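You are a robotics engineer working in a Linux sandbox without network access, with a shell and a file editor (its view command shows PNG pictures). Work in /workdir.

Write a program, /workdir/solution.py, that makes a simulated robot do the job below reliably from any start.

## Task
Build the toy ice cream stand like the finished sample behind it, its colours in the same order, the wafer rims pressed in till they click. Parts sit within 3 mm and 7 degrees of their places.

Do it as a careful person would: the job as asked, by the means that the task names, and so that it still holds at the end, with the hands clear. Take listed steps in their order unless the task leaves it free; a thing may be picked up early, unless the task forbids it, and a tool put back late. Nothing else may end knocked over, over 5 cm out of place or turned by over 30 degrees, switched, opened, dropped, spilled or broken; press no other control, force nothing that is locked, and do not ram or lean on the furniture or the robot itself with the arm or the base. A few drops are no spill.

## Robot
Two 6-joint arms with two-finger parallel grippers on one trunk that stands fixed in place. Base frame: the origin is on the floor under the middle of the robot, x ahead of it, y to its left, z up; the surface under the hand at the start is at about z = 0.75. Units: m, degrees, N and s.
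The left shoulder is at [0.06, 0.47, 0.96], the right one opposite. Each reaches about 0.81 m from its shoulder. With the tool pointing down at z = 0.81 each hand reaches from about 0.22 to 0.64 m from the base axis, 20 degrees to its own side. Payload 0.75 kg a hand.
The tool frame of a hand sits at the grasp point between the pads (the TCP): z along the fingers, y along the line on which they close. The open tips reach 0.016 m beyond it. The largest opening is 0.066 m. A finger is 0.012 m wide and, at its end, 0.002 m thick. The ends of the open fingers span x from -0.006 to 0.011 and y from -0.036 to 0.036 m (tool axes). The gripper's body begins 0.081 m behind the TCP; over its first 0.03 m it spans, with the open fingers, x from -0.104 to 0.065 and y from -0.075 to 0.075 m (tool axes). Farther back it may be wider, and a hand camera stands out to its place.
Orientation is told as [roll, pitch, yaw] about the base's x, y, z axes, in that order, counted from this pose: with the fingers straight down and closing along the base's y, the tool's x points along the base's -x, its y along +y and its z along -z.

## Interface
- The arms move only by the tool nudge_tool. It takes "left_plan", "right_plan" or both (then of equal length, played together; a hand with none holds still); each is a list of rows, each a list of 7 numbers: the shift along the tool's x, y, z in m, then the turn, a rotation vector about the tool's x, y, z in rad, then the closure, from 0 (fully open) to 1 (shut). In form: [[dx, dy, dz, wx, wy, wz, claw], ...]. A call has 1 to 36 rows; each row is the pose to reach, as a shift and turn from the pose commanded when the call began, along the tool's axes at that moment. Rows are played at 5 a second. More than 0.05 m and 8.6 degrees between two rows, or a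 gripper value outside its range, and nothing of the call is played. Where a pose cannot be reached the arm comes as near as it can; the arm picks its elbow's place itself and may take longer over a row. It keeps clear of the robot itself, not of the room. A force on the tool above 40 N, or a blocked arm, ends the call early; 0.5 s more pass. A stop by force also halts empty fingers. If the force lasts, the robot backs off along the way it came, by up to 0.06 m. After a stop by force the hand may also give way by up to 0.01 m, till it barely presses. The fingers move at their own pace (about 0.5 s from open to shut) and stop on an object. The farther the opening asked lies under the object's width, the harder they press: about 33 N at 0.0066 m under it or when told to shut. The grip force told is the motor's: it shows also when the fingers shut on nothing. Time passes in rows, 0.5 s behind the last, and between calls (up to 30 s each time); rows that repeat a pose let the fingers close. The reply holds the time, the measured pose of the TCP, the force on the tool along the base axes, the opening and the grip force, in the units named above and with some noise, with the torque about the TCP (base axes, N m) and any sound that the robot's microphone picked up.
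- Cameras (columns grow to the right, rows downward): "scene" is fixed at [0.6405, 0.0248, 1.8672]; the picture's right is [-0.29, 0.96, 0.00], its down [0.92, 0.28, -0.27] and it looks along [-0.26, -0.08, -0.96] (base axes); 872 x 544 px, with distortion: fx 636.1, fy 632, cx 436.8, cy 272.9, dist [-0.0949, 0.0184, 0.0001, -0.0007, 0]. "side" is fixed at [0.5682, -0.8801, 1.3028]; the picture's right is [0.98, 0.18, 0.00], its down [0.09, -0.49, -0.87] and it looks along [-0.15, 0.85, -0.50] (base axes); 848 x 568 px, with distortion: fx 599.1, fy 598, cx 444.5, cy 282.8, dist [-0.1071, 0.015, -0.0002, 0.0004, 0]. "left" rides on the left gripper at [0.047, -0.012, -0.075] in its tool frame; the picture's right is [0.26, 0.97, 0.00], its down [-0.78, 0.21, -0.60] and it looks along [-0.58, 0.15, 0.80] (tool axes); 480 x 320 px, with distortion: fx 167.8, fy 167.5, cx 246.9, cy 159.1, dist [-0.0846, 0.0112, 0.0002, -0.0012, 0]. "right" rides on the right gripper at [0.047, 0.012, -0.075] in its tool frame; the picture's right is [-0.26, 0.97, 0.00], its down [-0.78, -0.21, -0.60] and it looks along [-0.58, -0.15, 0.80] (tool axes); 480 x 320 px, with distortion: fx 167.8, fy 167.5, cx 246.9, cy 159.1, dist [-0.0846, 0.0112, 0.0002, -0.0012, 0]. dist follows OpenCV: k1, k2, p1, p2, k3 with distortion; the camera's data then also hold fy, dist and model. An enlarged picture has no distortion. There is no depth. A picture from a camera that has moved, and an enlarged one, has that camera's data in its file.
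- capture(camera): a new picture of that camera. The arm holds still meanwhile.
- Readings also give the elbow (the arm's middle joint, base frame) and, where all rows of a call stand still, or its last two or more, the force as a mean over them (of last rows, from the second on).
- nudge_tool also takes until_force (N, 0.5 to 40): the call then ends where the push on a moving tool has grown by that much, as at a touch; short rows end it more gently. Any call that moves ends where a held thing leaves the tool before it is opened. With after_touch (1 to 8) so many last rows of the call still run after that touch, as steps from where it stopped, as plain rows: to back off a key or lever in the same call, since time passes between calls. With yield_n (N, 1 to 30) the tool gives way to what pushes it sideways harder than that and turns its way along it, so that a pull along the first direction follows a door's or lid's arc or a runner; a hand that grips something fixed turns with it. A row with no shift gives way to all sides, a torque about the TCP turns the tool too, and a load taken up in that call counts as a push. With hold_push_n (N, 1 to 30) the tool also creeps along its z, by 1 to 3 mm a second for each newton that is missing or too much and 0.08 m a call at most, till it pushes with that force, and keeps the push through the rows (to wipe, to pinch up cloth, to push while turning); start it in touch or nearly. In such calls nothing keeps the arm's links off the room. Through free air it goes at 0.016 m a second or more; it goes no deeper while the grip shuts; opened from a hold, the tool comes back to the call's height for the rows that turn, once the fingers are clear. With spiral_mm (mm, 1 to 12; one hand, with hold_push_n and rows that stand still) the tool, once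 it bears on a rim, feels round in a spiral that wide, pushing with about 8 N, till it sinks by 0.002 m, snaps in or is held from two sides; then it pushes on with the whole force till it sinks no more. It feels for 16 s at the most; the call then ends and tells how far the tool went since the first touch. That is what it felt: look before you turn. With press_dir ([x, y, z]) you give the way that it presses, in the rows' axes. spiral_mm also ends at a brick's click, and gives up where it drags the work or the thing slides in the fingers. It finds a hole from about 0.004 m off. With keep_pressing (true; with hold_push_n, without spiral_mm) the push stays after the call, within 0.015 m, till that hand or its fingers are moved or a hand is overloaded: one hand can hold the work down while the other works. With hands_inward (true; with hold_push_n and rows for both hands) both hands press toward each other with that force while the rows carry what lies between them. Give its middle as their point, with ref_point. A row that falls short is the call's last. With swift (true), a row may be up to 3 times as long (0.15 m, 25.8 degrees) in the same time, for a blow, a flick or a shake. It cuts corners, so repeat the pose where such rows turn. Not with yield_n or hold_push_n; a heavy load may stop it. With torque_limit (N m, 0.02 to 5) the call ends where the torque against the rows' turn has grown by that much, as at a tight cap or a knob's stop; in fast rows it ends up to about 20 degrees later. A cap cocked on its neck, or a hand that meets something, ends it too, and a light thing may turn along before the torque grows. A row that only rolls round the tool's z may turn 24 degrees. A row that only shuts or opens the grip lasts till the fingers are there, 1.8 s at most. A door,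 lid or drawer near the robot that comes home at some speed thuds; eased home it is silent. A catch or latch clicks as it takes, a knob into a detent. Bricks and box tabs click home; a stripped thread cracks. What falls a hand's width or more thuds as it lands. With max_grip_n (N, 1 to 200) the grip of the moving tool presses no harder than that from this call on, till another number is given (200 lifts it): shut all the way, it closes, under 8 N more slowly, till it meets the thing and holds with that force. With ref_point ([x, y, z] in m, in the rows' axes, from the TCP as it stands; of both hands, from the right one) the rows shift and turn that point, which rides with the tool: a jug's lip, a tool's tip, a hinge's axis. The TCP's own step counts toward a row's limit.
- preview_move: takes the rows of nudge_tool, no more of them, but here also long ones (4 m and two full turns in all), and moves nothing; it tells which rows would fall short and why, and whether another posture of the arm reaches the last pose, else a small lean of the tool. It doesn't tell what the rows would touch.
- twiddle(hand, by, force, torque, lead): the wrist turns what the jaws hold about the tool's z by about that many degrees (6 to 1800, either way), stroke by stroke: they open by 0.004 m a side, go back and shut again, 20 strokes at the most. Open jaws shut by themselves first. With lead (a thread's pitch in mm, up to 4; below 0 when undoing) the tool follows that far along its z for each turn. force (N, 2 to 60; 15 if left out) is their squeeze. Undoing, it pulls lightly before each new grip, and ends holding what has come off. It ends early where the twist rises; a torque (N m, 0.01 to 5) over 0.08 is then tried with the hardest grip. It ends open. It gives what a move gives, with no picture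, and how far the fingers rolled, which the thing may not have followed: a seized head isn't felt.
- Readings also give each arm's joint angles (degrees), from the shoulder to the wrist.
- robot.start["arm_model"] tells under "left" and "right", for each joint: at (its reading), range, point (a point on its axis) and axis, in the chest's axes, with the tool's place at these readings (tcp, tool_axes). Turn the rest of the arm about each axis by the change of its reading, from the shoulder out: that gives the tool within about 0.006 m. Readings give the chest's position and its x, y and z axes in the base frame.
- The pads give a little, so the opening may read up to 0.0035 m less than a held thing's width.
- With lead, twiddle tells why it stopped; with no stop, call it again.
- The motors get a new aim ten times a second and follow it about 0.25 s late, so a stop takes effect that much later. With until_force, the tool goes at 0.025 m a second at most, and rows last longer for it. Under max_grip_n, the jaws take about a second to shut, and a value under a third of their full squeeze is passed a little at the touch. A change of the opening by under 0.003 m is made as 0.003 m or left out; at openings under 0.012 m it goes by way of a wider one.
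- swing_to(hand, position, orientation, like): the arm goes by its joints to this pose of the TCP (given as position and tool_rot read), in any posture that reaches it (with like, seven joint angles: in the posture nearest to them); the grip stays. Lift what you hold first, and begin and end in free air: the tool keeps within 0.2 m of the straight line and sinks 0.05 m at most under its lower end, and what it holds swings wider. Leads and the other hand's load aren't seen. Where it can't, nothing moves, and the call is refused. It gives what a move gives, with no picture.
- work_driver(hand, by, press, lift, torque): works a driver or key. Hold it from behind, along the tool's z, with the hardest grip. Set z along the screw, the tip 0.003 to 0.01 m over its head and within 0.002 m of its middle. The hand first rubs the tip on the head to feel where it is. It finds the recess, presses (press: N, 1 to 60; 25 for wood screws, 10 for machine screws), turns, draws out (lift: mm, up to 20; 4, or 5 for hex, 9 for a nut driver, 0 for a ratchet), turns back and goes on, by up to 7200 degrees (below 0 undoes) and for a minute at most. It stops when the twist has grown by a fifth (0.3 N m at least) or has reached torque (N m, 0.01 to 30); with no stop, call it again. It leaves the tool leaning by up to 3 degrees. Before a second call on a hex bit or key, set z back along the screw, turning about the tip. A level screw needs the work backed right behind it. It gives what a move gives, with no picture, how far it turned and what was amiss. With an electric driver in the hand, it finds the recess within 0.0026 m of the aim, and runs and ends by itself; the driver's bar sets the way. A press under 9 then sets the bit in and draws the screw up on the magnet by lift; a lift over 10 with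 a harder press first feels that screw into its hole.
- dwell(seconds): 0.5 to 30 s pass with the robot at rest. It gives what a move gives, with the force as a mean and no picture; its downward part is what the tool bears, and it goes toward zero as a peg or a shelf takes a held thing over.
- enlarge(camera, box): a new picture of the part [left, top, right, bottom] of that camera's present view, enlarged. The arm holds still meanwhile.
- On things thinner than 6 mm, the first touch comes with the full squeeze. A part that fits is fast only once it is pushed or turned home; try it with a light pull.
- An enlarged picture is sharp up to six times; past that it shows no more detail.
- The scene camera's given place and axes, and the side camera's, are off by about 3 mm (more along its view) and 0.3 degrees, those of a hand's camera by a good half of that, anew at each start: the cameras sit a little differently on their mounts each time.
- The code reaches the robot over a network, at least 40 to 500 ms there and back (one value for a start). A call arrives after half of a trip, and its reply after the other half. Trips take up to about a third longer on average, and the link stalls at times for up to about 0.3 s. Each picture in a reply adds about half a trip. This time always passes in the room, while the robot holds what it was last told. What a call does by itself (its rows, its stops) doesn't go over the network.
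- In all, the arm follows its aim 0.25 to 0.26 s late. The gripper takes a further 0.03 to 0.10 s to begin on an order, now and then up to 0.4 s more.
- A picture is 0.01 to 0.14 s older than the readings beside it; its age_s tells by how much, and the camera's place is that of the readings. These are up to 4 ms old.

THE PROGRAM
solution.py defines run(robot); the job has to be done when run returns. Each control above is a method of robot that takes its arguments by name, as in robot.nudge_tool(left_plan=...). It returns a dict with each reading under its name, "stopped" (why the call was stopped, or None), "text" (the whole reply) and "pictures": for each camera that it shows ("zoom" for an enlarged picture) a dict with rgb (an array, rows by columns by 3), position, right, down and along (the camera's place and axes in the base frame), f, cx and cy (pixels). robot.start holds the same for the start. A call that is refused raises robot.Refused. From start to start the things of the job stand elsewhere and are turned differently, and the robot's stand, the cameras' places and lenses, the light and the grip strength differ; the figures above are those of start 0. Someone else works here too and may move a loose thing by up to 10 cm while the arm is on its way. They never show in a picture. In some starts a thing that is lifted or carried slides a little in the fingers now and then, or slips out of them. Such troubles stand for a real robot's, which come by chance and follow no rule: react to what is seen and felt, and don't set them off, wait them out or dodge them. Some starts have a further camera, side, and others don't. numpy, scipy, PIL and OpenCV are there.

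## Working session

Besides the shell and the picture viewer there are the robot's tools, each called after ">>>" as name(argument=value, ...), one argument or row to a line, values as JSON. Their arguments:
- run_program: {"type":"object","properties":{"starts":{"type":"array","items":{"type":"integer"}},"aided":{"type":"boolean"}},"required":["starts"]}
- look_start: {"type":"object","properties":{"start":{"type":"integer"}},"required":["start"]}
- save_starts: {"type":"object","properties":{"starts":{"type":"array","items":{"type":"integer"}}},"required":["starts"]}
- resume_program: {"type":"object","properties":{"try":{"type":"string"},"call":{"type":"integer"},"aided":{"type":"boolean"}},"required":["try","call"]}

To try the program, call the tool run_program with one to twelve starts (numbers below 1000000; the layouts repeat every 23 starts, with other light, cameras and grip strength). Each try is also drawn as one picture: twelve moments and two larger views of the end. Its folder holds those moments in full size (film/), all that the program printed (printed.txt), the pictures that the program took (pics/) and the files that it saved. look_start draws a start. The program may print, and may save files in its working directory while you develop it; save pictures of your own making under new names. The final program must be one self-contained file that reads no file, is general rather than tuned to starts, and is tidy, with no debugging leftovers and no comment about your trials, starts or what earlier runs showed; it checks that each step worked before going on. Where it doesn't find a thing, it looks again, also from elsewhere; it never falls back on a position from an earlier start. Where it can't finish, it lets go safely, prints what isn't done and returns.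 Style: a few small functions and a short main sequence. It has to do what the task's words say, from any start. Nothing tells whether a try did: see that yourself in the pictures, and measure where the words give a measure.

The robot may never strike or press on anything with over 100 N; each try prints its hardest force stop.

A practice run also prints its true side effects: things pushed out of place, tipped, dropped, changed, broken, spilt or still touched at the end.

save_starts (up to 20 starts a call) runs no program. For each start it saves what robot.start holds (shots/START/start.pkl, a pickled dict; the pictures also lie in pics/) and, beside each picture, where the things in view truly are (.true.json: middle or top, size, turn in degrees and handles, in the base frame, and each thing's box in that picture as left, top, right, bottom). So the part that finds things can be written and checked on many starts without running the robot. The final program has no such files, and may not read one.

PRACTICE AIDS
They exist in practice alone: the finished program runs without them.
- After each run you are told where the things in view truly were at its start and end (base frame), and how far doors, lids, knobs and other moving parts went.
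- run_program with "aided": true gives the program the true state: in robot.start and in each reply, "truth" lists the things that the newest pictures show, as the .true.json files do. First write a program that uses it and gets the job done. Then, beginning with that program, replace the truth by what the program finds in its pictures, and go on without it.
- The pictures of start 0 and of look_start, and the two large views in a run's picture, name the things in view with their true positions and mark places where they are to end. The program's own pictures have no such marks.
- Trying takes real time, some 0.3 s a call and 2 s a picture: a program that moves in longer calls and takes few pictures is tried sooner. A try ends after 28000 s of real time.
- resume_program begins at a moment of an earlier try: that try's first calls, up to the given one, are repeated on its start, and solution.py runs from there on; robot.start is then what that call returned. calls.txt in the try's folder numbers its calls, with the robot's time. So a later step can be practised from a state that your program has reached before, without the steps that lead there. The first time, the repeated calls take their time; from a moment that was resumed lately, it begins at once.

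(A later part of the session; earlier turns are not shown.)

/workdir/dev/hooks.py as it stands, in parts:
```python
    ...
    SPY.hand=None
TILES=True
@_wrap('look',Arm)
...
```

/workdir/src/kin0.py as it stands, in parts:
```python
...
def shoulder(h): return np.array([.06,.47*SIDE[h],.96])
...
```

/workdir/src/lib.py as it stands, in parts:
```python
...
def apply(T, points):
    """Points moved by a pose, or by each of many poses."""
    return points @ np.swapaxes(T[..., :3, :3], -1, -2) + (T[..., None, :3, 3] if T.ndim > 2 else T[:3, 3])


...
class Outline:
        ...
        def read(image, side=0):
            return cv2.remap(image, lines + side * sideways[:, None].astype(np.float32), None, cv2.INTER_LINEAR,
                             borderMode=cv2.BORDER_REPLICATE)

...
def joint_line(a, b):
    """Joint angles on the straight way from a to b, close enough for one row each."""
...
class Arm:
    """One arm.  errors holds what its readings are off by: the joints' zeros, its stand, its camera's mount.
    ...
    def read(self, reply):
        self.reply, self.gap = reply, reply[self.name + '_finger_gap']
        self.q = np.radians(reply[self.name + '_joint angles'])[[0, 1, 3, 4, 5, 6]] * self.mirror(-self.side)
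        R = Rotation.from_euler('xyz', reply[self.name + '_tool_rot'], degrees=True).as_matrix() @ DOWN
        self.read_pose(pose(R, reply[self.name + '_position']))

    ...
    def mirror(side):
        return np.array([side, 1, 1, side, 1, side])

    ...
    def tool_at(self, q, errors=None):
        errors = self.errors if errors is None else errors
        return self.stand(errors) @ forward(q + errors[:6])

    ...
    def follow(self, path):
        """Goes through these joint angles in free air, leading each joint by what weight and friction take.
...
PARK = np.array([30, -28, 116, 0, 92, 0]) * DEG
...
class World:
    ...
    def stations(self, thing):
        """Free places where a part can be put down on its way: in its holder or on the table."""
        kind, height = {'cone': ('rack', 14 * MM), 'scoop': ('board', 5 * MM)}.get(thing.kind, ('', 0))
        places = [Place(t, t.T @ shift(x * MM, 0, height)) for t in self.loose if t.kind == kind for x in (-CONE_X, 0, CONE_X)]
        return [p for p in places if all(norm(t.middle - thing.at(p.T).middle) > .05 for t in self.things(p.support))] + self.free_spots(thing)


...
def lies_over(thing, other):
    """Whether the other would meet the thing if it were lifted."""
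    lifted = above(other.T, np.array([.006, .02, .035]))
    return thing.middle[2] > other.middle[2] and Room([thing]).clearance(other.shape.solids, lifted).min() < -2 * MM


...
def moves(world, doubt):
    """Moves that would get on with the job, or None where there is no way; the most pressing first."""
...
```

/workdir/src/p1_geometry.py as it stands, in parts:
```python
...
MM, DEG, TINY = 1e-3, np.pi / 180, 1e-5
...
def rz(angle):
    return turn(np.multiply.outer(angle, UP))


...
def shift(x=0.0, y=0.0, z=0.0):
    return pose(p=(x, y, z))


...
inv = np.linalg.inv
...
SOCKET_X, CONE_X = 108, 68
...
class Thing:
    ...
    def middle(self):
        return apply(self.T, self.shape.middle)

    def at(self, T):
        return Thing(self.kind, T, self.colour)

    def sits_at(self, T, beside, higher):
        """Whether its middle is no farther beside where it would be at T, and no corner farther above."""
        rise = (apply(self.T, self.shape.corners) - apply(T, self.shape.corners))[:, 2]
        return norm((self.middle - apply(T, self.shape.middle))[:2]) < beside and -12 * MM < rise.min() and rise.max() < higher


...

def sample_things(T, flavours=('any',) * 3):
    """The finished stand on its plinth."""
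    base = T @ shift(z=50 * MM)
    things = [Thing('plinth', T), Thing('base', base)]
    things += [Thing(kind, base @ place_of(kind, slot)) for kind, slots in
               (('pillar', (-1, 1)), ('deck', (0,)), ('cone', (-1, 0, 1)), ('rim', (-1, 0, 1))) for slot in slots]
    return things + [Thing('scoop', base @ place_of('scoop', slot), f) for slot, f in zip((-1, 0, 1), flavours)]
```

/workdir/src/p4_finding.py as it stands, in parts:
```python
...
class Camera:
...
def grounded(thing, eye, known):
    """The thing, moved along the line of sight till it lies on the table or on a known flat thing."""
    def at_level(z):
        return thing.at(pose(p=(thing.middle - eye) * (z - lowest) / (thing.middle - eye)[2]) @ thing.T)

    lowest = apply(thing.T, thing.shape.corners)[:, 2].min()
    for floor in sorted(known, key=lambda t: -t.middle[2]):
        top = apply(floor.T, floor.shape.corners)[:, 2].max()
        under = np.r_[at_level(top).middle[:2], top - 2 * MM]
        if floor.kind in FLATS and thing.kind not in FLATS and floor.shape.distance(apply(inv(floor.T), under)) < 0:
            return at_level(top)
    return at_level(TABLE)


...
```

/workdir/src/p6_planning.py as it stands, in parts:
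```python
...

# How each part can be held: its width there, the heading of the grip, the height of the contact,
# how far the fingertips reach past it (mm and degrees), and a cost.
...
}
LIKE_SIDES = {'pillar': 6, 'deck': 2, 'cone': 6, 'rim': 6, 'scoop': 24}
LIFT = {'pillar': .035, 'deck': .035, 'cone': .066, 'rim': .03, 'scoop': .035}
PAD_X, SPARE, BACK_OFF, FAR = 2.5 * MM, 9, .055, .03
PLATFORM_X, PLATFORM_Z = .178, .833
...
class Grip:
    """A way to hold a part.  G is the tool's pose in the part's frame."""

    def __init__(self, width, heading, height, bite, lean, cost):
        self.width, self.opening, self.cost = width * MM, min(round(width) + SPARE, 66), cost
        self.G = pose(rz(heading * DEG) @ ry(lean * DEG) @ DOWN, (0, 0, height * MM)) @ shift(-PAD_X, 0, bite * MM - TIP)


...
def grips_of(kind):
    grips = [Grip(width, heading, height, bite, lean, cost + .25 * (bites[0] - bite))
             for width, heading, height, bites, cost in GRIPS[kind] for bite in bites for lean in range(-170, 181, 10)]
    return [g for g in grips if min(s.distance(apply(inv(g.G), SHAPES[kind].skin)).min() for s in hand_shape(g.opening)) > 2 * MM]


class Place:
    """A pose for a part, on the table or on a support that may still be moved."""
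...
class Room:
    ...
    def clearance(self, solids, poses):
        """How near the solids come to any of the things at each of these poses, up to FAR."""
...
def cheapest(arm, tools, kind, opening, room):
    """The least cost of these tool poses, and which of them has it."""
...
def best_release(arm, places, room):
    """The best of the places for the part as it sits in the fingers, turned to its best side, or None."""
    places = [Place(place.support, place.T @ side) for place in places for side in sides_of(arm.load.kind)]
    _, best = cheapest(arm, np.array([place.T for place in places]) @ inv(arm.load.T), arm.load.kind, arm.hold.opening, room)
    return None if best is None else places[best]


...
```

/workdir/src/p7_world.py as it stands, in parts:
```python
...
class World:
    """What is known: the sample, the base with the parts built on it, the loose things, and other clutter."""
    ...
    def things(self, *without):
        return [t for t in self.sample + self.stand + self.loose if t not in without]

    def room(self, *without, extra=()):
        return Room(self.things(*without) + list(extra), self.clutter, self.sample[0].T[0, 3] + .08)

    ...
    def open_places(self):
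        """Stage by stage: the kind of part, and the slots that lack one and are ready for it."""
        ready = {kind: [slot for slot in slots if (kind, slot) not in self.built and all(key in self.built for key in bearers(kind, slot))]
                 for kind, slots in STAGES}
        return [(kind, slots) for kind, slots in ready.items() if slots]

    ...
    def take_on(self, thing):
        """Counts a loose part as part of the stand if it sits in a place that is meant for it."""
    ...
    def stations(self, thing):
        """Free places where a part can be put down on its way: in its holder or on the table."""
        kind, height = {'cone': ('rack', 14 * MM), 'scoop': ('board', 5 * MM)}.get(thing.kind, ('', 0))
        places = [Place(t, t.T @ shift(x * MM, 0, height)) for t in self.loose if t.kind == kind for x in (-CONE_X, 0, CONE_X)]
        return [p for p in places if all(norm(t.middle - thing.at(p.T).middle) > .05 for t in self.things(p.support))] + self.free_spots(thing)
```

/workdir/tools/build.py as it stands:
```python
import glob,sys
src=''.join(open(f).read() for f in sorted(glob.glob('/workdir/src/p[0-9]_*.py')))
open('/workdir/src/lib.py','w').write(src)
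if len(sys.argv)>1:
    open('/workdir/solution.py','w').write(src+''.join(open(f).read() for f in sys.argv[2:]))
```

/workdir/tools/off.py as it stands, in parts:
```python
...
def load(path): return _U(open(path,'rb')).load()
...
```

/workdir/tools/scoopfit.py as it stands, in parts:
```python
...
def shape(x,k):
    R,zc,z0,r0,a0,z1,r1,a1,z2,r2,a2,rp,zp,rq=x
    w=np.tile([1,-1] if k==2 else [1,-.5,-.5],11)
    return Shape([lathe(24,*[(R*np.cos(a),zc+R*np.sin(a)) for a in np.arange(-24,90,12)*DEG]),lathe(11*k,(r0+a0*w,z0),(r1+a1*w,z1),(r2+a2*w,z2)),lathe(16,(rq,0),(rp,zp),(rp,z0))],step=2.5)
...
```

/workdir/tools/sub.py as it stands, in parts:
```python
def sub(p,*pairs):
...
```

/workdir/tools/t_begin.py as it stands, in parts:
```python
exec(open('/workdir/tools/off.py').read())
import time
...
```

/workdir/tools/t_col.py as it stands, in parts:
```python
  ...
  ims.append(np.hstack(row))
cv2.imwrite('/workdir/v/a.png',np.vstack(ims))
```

```bash
cd /workdir
sed -i 's/^TILES=True/TILES=False/' dev/hooks.py
python - <<'E'
import sys; sys.path[:0]=['/workdir/tools']
from sub import sub
sub('src/p1_geometry.py',("def sample_things(",'''def seats(holder, kind):
    """The poses of parts of this kind in the holes of a holder."""
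    height = {('rack', 'cone'): 14 * MM, ('board', 'scoop'): 5 * MM}.get((holder.kind, kind))
    return [holder.T @ shift(x * MM, 0, height) for x in (-CONE_X, 0, CONE_X) if height]


def sample_things('''))
sub('src/p4_finding.py',("""    for floor in sorted(known, key=lambda t: -t.middle[2]):
""","""    for floor in sorted(known, key=lambda t: -t.middle[2]):
        for seat in seats(floor, thing.kind):
            if at_level(seat[2, 3]).sits_at(seat, 9 * MM, 3 * MM):
                return at_level(seat[2, 3])
"""),("till it lies on the table or on a known flat thing.","till it lies on the table, on a known flat thing or in a holder."))
sub('src/p7_world.py',(("        kind, height = {'cone': ('rack'","        return [p for p in places"),"        places = [Place(holder, T) for holder in self.loose for T in seats(holder, thing.kind)]\n"))
sub('src/p6_planning.py',
(("# How each part can be held","LIKE_SIDES"),'''# How each part can be held: its width there and the opening to come with, the heading of the grip, the height
# of the contact, how far the fingertips reach past it (mm and degrees), and a cost.
GRIPS = {
    'pillar': [(23.8, 33, 0, 48, (9,), 0), (27.4, 36, 30, 48, (9,), 4)],
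    'deck': [(55.8, 65, 0, 5, (3.5, 2, .5, -1, -2.5), 0)],
    'cone': [(47.5, 57, 0, 69, (10,), 0), (54.8, 64, 30, 69, (10,), 2.5),
             (36, 50, 0, 47, (7,), 9), (41, 57, 30, 47, (7,), 7), (30, 45, 30, 32, (6,), 10)],
    'rim': [(50.9, 60, 0, 12.7, (8, 5, 2), 0)],
    'scoop': [(47, 56, 0, 26, (7,), 0)],
}
'''),
("PAD_X, SPARE, BACK_OFF, FAR = 2.5 * MM, 9, .055, .03","PAD_X, BACK_OFF, FAR = 2.5 * MM, .055, .03"),
("def __init__(self, width, heading, height, bite, lean, cost):","def __init__(self, width, opening, heading, height, bite, lean, cost):"),
("width * MM, min(round(width) + SPARE, 66), cost","width * MM, opening, cost"),
("""Grip(width, heading, height, bite, lean, cost + .25 * (bites[0] - bite))
             for width, heading, height, bites, cost in""","""Grip(*where, bite, lean, cost + .25 * (bites[0] - bite))
             for *where, bites, cost in"""))
E
cat > tools/t_plan.py <<'E'
exec(open('/workdir/tools/off.py').read())
import time
class R0:
    start=pickle.load(open('/workdir/shots/0/start.pkl','rb'))
def make(n):
    sample,base,loose,errors,flavours,clutter=pickle.load(open(f'/workdir/v/begin{n}.pkl','rb'))
    w=World(R0); w.sample=[Thing(*k) for k in sample]; w.base=Thing(*base); w.loose=[Thing(*k) for k in loose]; w.flavours=flavours; w.clutter=clutter
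    for a,e in zip(w.arms,errors): a.errors=e; a.q=PARK*a.mirror(a.side)
    return w
def lean_of(G): return np.arctan2(-G[:2,2]@(rz(np.pi/2)@G[:3,1])[:2],-G[2,2])/DEG
def one(n):
    t0=time.time(); w=make(n%23); out=[]; worst=0
    if n>=23:
        rng=np.random.default_rng(n)
        for t in [w.loose[i] for i in rng.choice(len(w.loose),3,replace=False)]:
            if t.kind in GRIPS and not any(lies_over(t,o) or lies_over(o,t) for o in w.things(t)):
                for _ in range(30):
                    a=rng.uniform(0,7); T=shift(*(rng.uniform(.05,.1)*np.array([np.cos(a),np.sin(a),0])))@t.T
                    if w.room(t).clearance(t.shape.solids,T[None])>.01 and .26<T[0,3]<.68: t.T=T; break
    for i in range(30):
        if not w.open_places(): break
        m=next(filter(None,moves(w,0)),None)
        if not m: out.append('STUCK %s %s'%(w.open_places(),[(t.middle*1000).round() for t in w.loose if t.kind==w.open_places()[0][0]])); break
        thing,arm,grip,T,place=m; room=w.room(thing)
        c1=cheapest(arm,T[None],thing.kind,grip.opening,room)[0]
        arm.load,arm.hold=thing.at(inv(grip.G)),grip; p=best_release(arm,[place],room); arm.load=None
        c2=cheapest(arm,(p.T@grip.G)[None],thing.kind,grip.opening,room)[0]
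        thing.T=p.T; built=place.support is w.base and w.take_on(thing)
        s=thing.kind[:2]+arm.name[0].upper()+('' if built else '>'+(place.support.kind[:2] if place.support else 't'))
        if grip.cost>=4 or max(c1,c2)>7: s+='(w%.0f %.0f/%.0f)'%(grip.width*1000,c1,c2)
        out.append(s)
    return f'{n}: {len(out)} {time.time()-t0:.0f}s '+' '.join(out)
if __name__=='__main__':
    from multiprocessing import Pool
    for x in Pool(2).imap(one,[int(a) for a in sys.argv[1:]] or range(23)): print(x,flush=True)
E
export OMP_NUM_THREADS=1 OPENBLAS_NUM_THREADS=1; time python tools/t_begin.py 024_start12 024_start13 025 026
```

```text
024_start12 41s scale 0.05% med 0.5 pi gr pu missing [] cone[ 0.2  0.8 -1.9]t72-1
024_start13 43s scale 0.02% med 0.5 pi gr pu missing [] 
025_start14 41s scale 0.06% med 0.5 pi gr pu missing [] 
025_start15 42s scale -0.07% med 0.5 pi gr pu missing [] 
025_start17 42s scale 0.03% med 0.5 pi gr pu missing [] 
025_start18 42s scale -0.03% med 0.5 pi gr pu missing [] 
026_start39 37s scale 0.04% med 0.5 pi gr pu missing [] 
026_start42 40s scale 0.05% med 0.5 pi gr pu missing [] 
026_start43 44s scale 0.04% med 0.5 pi gr pu missing [] 
026_start44 44s scale -0.10% med 0.5 pi gr pu missing [] 
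026_start45 40s scale -0.01% med 0.5 pi gr pu missing [] 
real	4m4.793s
user	7m30.151s
sys	0m2.380s
```

```bash
cd /workdir && export OMP_NUM_THREADS=1 OPENBLAS_NUM_THREADS=1; time timeout 570 python tools/t_plan.py
```

```text
0: 14 47s piL piR deL coL>t(w30 25/1) coL>t(w30 2/1) coL(w55 8/3) coR coR riL riL riL scR scR scR
1: 15 30s scL>t piR>t piL piR coL>t deL coL coL coL riL riL riL scR(w47 23/5) scL scR
2: 14 28s piR piR deR coL>t(w30 27/1) coL(w55 1/8) coL coR riL>t riL riL riR scR scR scR
3: 10 14s piR piL deL coL(w55 16/5) coL riL riL scR scR STUCK [('cone', [0])] [array([623., 261., 762.])]
4: 16 29s coL>t piR>t piR piL deL coL>t(w41 3/1) coL>t coL coL coR riL riL riL scR scR scL
5: 2 4s piR STUCK [('pillar', [-1])] [array([659., -25., 790.])]
6: 13 23s coL>t piL piR deL coL coL coL riL riL riL scR(w47 3/7) scR scR
7: 13 50s coL>t piR piL deL coL>t(w41 5/2) coL coL riL riL scR>t scR scL STUCK [('cone', [1])] [array([200., 178., 785.])]
8: 15 28s piL piL deL coL>t coL coL coL riL riL riL scR>t scR>t scL scL scL
9: 12 20s piR piR deR coL(w55 1/10) coL coL(w48 4/7) riL riR riL scR(w47 3/11) scR scR
10: 3 5s piL piR STUCK [('deck', [0])] [array([ 631., -151.,  755.])]
11: 9 23s piR>t piR piL deR coL riL>t riL scR STUCK [('cone', [0, 1])] [array([638.,  34., 770.]), array([627., 221., 761.])]
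12: 13 33s scL>t piR piL coL>t deL coL>t(w30 4/1) coL coR riL riL scR scL STUCK [('cone', [-1])] [array([559., 207., 761.])]
13: 15 31s coR>t piR>t piR piL deL coL>t coL coL coR riL riL riL scR scR scR
14: 15 25s coL>t(w41 1/1) piL piR deL coL>t(w30 6/1) coL>t(w30 1/1) coL coL coL riL riL riL scR scR scR
15: 14 28s piR>t piR piL deL coL>t(w30 22/1) coL coR coL riL riL riL scL scL scR
16: 10 35s piL piR deL coL(w55 2/9) coL riL riL scR scR STUCK [('cone', [-1])] [array([507., 196., 761.])]
17: 14 18s piL piR coR>t deR coL>t(w30 3/1) coL coR coR riR riL riL scR scR scR
18: 15 50s piL piR deL coL>t(w30 26/1) coL>t coR coL coL riL riL riL scR>t scR scL STUCK [('scoop', [0])] [array([650.,   8., 776.])]
19: 10 16s piL piR deR coL coL riL riL scR scR STUCK [('cone', [1])] [array([598., -98., 761.])]
20: 4 4s piR piL coL>t STUCK [('deck', [0])] [array([394.,  39., 755.])]
21: 13 46s piL piR coR>t deR coR coR coL riL riL riR scR scR scR
22: 12 37s piL piR deL coL(w55 3/7) coL coL riL riL riL scL scL scR
real	5m22.038s
user	10m9.139s
sys	0m6.148s
```

```bash
cd /workdir && cat > /tmp/t.py <<'E'
exec(open('/workdir/tools/t_plan.py').read().split("if __name__")[0])
m=R0.start['arm_model']['left']
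print([(j['at'],j['range']) for j in m['joints']] if 'joints' in m else m)
ims=[]
for n in (3,5,7,10,11,12,16,18,19,20):
    w=make(n); im=np.full((370,560,3),235,np.uint8); px=lambda P:np.round(np.c_[(P[:,1]*-1+.6)*560/1.1,(.86-P[:,0])*560/1.1]).astype(np.int32)
    C={'white':(255,255,255),'teal':(170,170,0),'red':(0,0,220),'brown':(20,50,100),'tan':(100,190,220),'wood':(90,130,170),'pink':(200,100,255),'green':(0,200,0),'purple':(200,0,130)}
    cv2.fillConvexPoly(im,px(np.array([(0,-.6),(.178,-.6),(.178,.6),(0,.6)])),(60,60,60))
    for t in sorted(w.things(),key=lambda t:t.middle[2]):
        for s in t.shape.solids: h=cv2.convexHull(px(apply(t.T,s.corners))); cv2.fillConvexPoly(im,h,C[t.colour]); cv2.polylines(im,[h],True,(0,0,0))
    for a in w.arms:
        for r in (.6,.7,.78): cv2.circle(im,tuple(px(a.shoulder[None])[0].tolist()),int(r*560/1.1),(170,170,170))
    cv2.putText(im,str(n),(5,30),0,1,(0,0,255),2); ims.append(im)
ims+=[ims[0]*0]*2
cv2.imwrite('/workdir/v/a.png',np.vstack([np.hstack(ims[i:i+3]) for i in range(0,12,3)]))
E
python /tmp/t.py | cut -c1-1500
```

```text
{'at': [59.98, 12.51, 0.0, 72.63, 0.02, 96.11, 59.7], 'range': [[-175.0, 175.0], [-104.0, 70.0], [0.0, 0.0], [2.0, 178.0], [-175.0, 175.0], [-105.0, 126.0], [-175.0, 175.0]], 'point': [[0.06, 0.47, -0.0481], [0.06, 0.47, 0.0], [0.06, 0.47, 0.0], [0.1216, 0.3634, 0.28], [0.2213, 0.1909, 0.2969], [0.2712, 0.1046, 0.3054], [0.27, 0.1065, 0.2007]], 'axis': [[0.0, 0.0, -1.0], [0.8658, 0.5003, 0.0], [0.0, 0.0, 0.0], [0.8658, 0.5003, 0.0], [-0.4985, 0.8627, -0.0847], [0.8659, 0.5003, -0.0004], [0.0112, -0.0187, 0.9998]], 'slides': [False, False, False, False, False, False, False], 'tcp': [0.269, 0.1083, 0.1057], 'tool_axes': [[-0.9999, 0.0041, 0.0105], [0.0043, 0.9998, 0.0186], [-0.0104, 0.0187,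 -0.9998]]}
```

View /workdir/v/a.png

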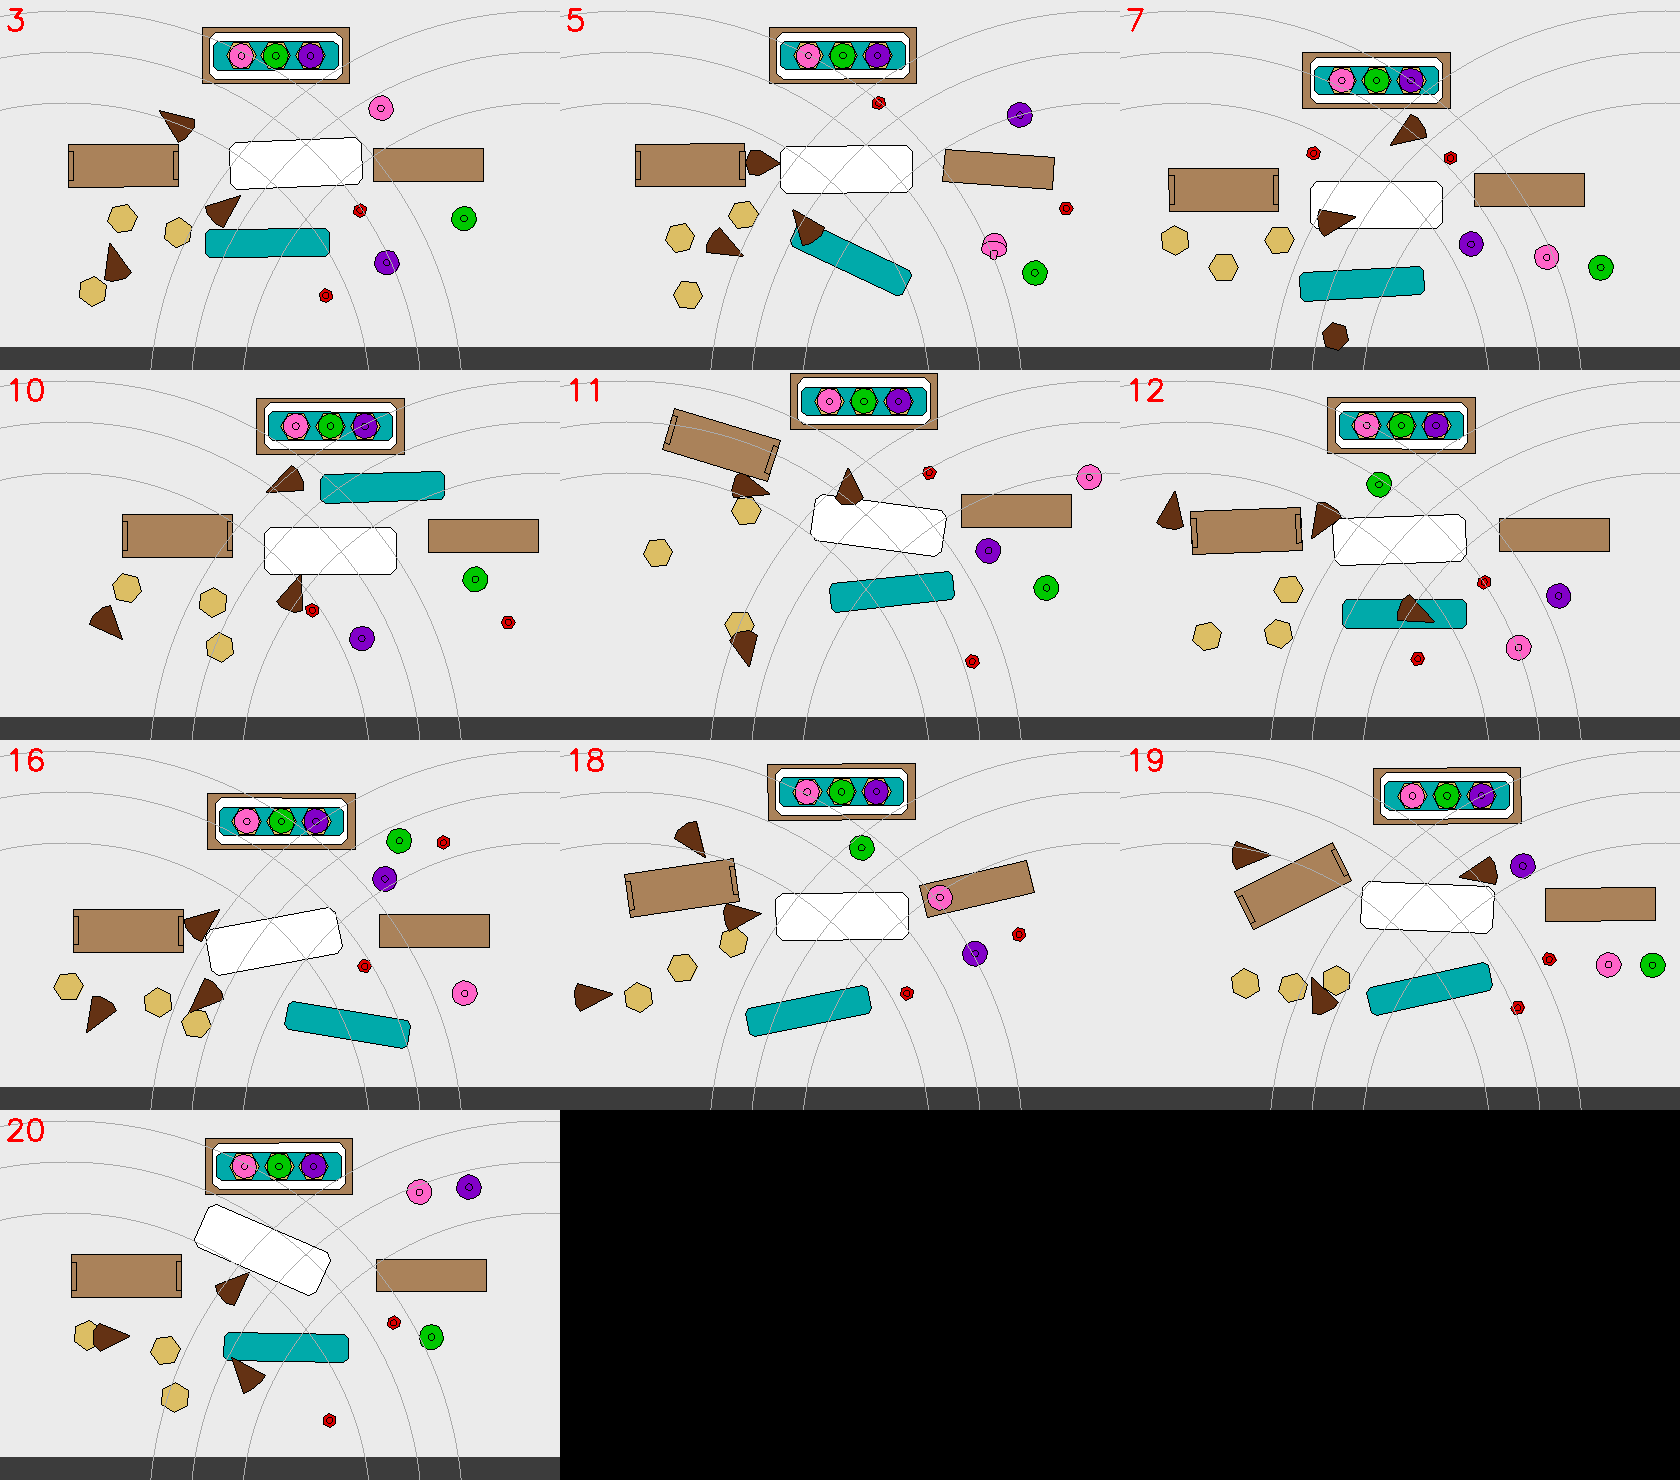

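```bash
cd /workdir
cat > dev/x3.py <<'E'
def experiment(robot):
    arm=Arm(robot,'right'); out=[]
    arm.follow(joint_line(arm.q,np.array([0,20,80,0,40,0])*DEG))
    for q in [(0,60,36,0,30,0),(0,66,32,0,30,0),(0,69,32,0,30,0),(0,70,32,0,30,0),(0,71,32,0,30,0),(0,72,32,0,30,0),(0,60,36,0,30,0),(0,62,24,0,40,0),(0,64,20,0,40,0),(0,65,17,0,40,0),(0,66,15,0,40,0),(0,60,36,0,30,0),(0,66,36,0,8,0),(0,66,36,0,5,0),(0,66,36,50,8,-50),(0,66,36,100,8,-100),(0,66,36,0,20,0)]:
        q=np.array(q)*DEG
        try: arm.follow(joint_line(arm.q,q))
        except Failed as e: print(e)
        print('Q',q/DEG,(arm.q-q)/DEG,(arm.T[:3,3]-arm.tool_at(q)[:3,3])*1000,arm.reply['right_contact_force'])
E
python tools/build.py x dev/hooks.py dev/x3.py
```

```text
(no output)
```

>>> run_program(
  starts=[6],
  aided=true,
)

```text
start 6: the program ran to its end; ended at 28 s after 18 calls; force stops 0; side effects: none; picture: runs/027_start6/film.png
truly, at the start (base frame, m): stand base middle [0.507, 0.05, 0.758], turned -90.0 degrees; cone deck middle [0.304, 0.064, 0.755], turned -79.0 degrees; stand pillar middle [0.356, -0.11, 0.79], turned 100.0 degrees; stand pillar middle [0.289, -0.109, 0.79], turned 167.0 degrees; wafer cone middle [0.423, 0.188, 0.762], turned -65.0 degrees; ice cream scoop middle [0.448, -0.339, 0.776], turned 96.0 degrees; wafer cone middle [0.629, 0.134, 0.762], turned 75.0 degrees; ice cream scoop middle [0.671, -0.165, 0.776], turned 54.0 degrees; wafer cone middle [0.432, 0.07, 0.762], turned -171.0 degrees; ice cream scoop middle [0.425, -0.153, 0.776], turned 109.0 degrees; wafer rim middle [0.329, 0.389, 0.758], turned -104.0 degrees; wafer rim middle [0.332, 0.286, 0.758], turned -88.0 degrees; wafer rim middle [0.427, 0.265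, 0.758], turned -70.0 degrees; wooden cone stand middle [0.537, 0.35, 0.783], turned -90.0 degrees; peg board middle [0.537, -0.25, 0.759], turned -90.0 degrees
truly, at the end (base frame, m): stand base middle [0.507, 0.05, 0.758], turned -90.0 degrees; cone deck middle [0.304, 0.064, 0.755], turned -79.0 degrees; stand pillar middle [0.356, -0.11, 0.79], turned 100.0 degrees; stand pillar middle [0.289, -0.109, 0.79], turned 167.0 degrees; wafer cone middle [0.423, 0.188, 0.762], turned -65.0 degrees; ice cream scoop middle [0.448, -0.339, 0.776], turned 96.0 degrees; wafer cone middle [0.629, 0.134, 0.762], turned 75.0 degrees; ice cream scoop middle [0.671, -0.165, 0.776], turned 54.0 degrees; wafer cone middle [0.432, 0.07, 0.762], turned -171.0 degrees; ice cream scoop middle [0.425, -0.153, 0.776], turned 109.0 degrees; wafer rim middle [0.329, 0.389, 0.758], turned -104.0 degrees; wafer rim middle [0.332, 0.286, 0.758], turned -88.0 degrees; wafer rim middle [0.427, 0.265, 0.758], turned -70.0 degrees; wooden cone stand middle [0.537, 0.35, 0.783], turned -90.0 degrees; crocodile head middle [0.523, -0.6, 0.768], turned -85.0 degrees; peg board middle [0.537, -0.25, 0.759], turned -90.0 degrees

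END calls 18 clock 27.6 cpu 0
```

```bash
cd /workdir && cut -c1-330 runs/027_start6/log.txt
```

```text
Q [ 0. 60. 36.  0. 30.  0.] [ 0.5 -0.1 -0.7  0.3  0.7 -0.2] [0.4 6.6 4.8] [-12.5, -0.6, 1.1]
Q [ 0. 66. 32.  0. 30.  0.] [ 0.1 -0.   0.2 -0.1 -0.2  0.1] [ 0.1  0.7 -0.4] [-12.3, 0.5, 1.9]
Q [ 0. 69. 32.  0. 30.  0.] [ 0.   0.2 -0.5  0.2  0.1 -0.1] [1.2 0.5 2. ] [-5.1, 0.8, 2.4]
Q [ 0. 70. 32.  0. 30.  0.] [ 0.  -0.7  0.3 -0.1 -0.2  0.1] [1.2 0.5 7. ] [-2.3, -1.2, 3.3]
Q [ 0. 71. 32.  0. 30.  0.] [ 0.  -1.5  1.9 -0.1 -0.9 -0. ] [-0.5  0.   7.3] [-17.0, -0.7, 4.7]
      #7 {} None right hand out of reach, approached as far as the arm can: row 1 (row 1: joint 2 at its end (1 is at the shoulder); short by 0.019 m and 1.0 degrees)
Q [ 0. 72. 32.  0. 30.  0.] [ 0.  -2.5  1.9 -0.1 -0.9  0. ] [ 2.5  0.1 20.4] [-12.8, -0.7, 3.7]
Q [ 0. 60. 36.  0. 30.  0.] [ 0.   1.8 -0.1 -0.6 -0.1  0.4] [ -1.5  -0.4 -22.7] [14.6, -0.2, -1.5]
Q [ 0. 62. 24.  0. 40.  0.] [ 0.1 -0.5 -0.4  0.1  0.3  0.1] [0.  1.5 9.2] [-11.1, 0.8, 0.3]
Q [ 0. 64. 20.  0. 40.  0.] [ 0.1  0.  -0.6  0.1  0.2  0. ] [0.5 1.1 4.2] [-8.3, -0.5, -0.5]
Q [ 0. 65. 17.  0. 40.  0.] [ 0.1 -0.3 -0.3  0.1  0.   0. ] [0.1 1.1 5.9] [-5.8, -0.4, 0.2]
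Q [ 0. 66. 15.  0. 40.  0.] [ 0.1  0.6 -1.5  0.   0.4  0. ] [0.8 1.2 2.8] [1.6, -0.1, 0.0]
Q [ 0. 60. 36.  0. 30.  0.] [ 0.   0.7 -0.1  0.4  0.1 -0.2] [-0.6  1.3 -8.5] [14.8, 0.4, -2.3]
Q [ 0. 66. 36.  0.  8.  0.] [ 0.  -1.2  0.9 -0.   0.1  0.1] [-1.1  0.3  7.4] [-2.2, 0.2, 1.4]
Q [ 0. 66. 36.  0.  5.  0.] [-0.  -0.1  0.2 -2.   0.1  2.1] [-0.4 -0.7 -0.5] [-11.9, 0.0, 2.3]
Q [  0.  66.  36.  50.   8. -50.] [ 0.   0.5 -0.1  1.9 -0.2 -2.3] [-0.   0.7 -4.9] [2.2, -0.4, -1.7]
Q [   0.   66.   36.  100.    8. -100.] [ 0.   0.7 -0.4 -2.6  0.2  2.7] [-0.1  1.1 -7.7] [3.2, 0.9, -6.0]
Q [ 0. 66. 36.  0. 20.  0.] [ 0.  -0.2  1.2 -0.4 -0.9  0.4] [-1.8  0.2 -5.1] [4.2, -0.7, -2.5]
```

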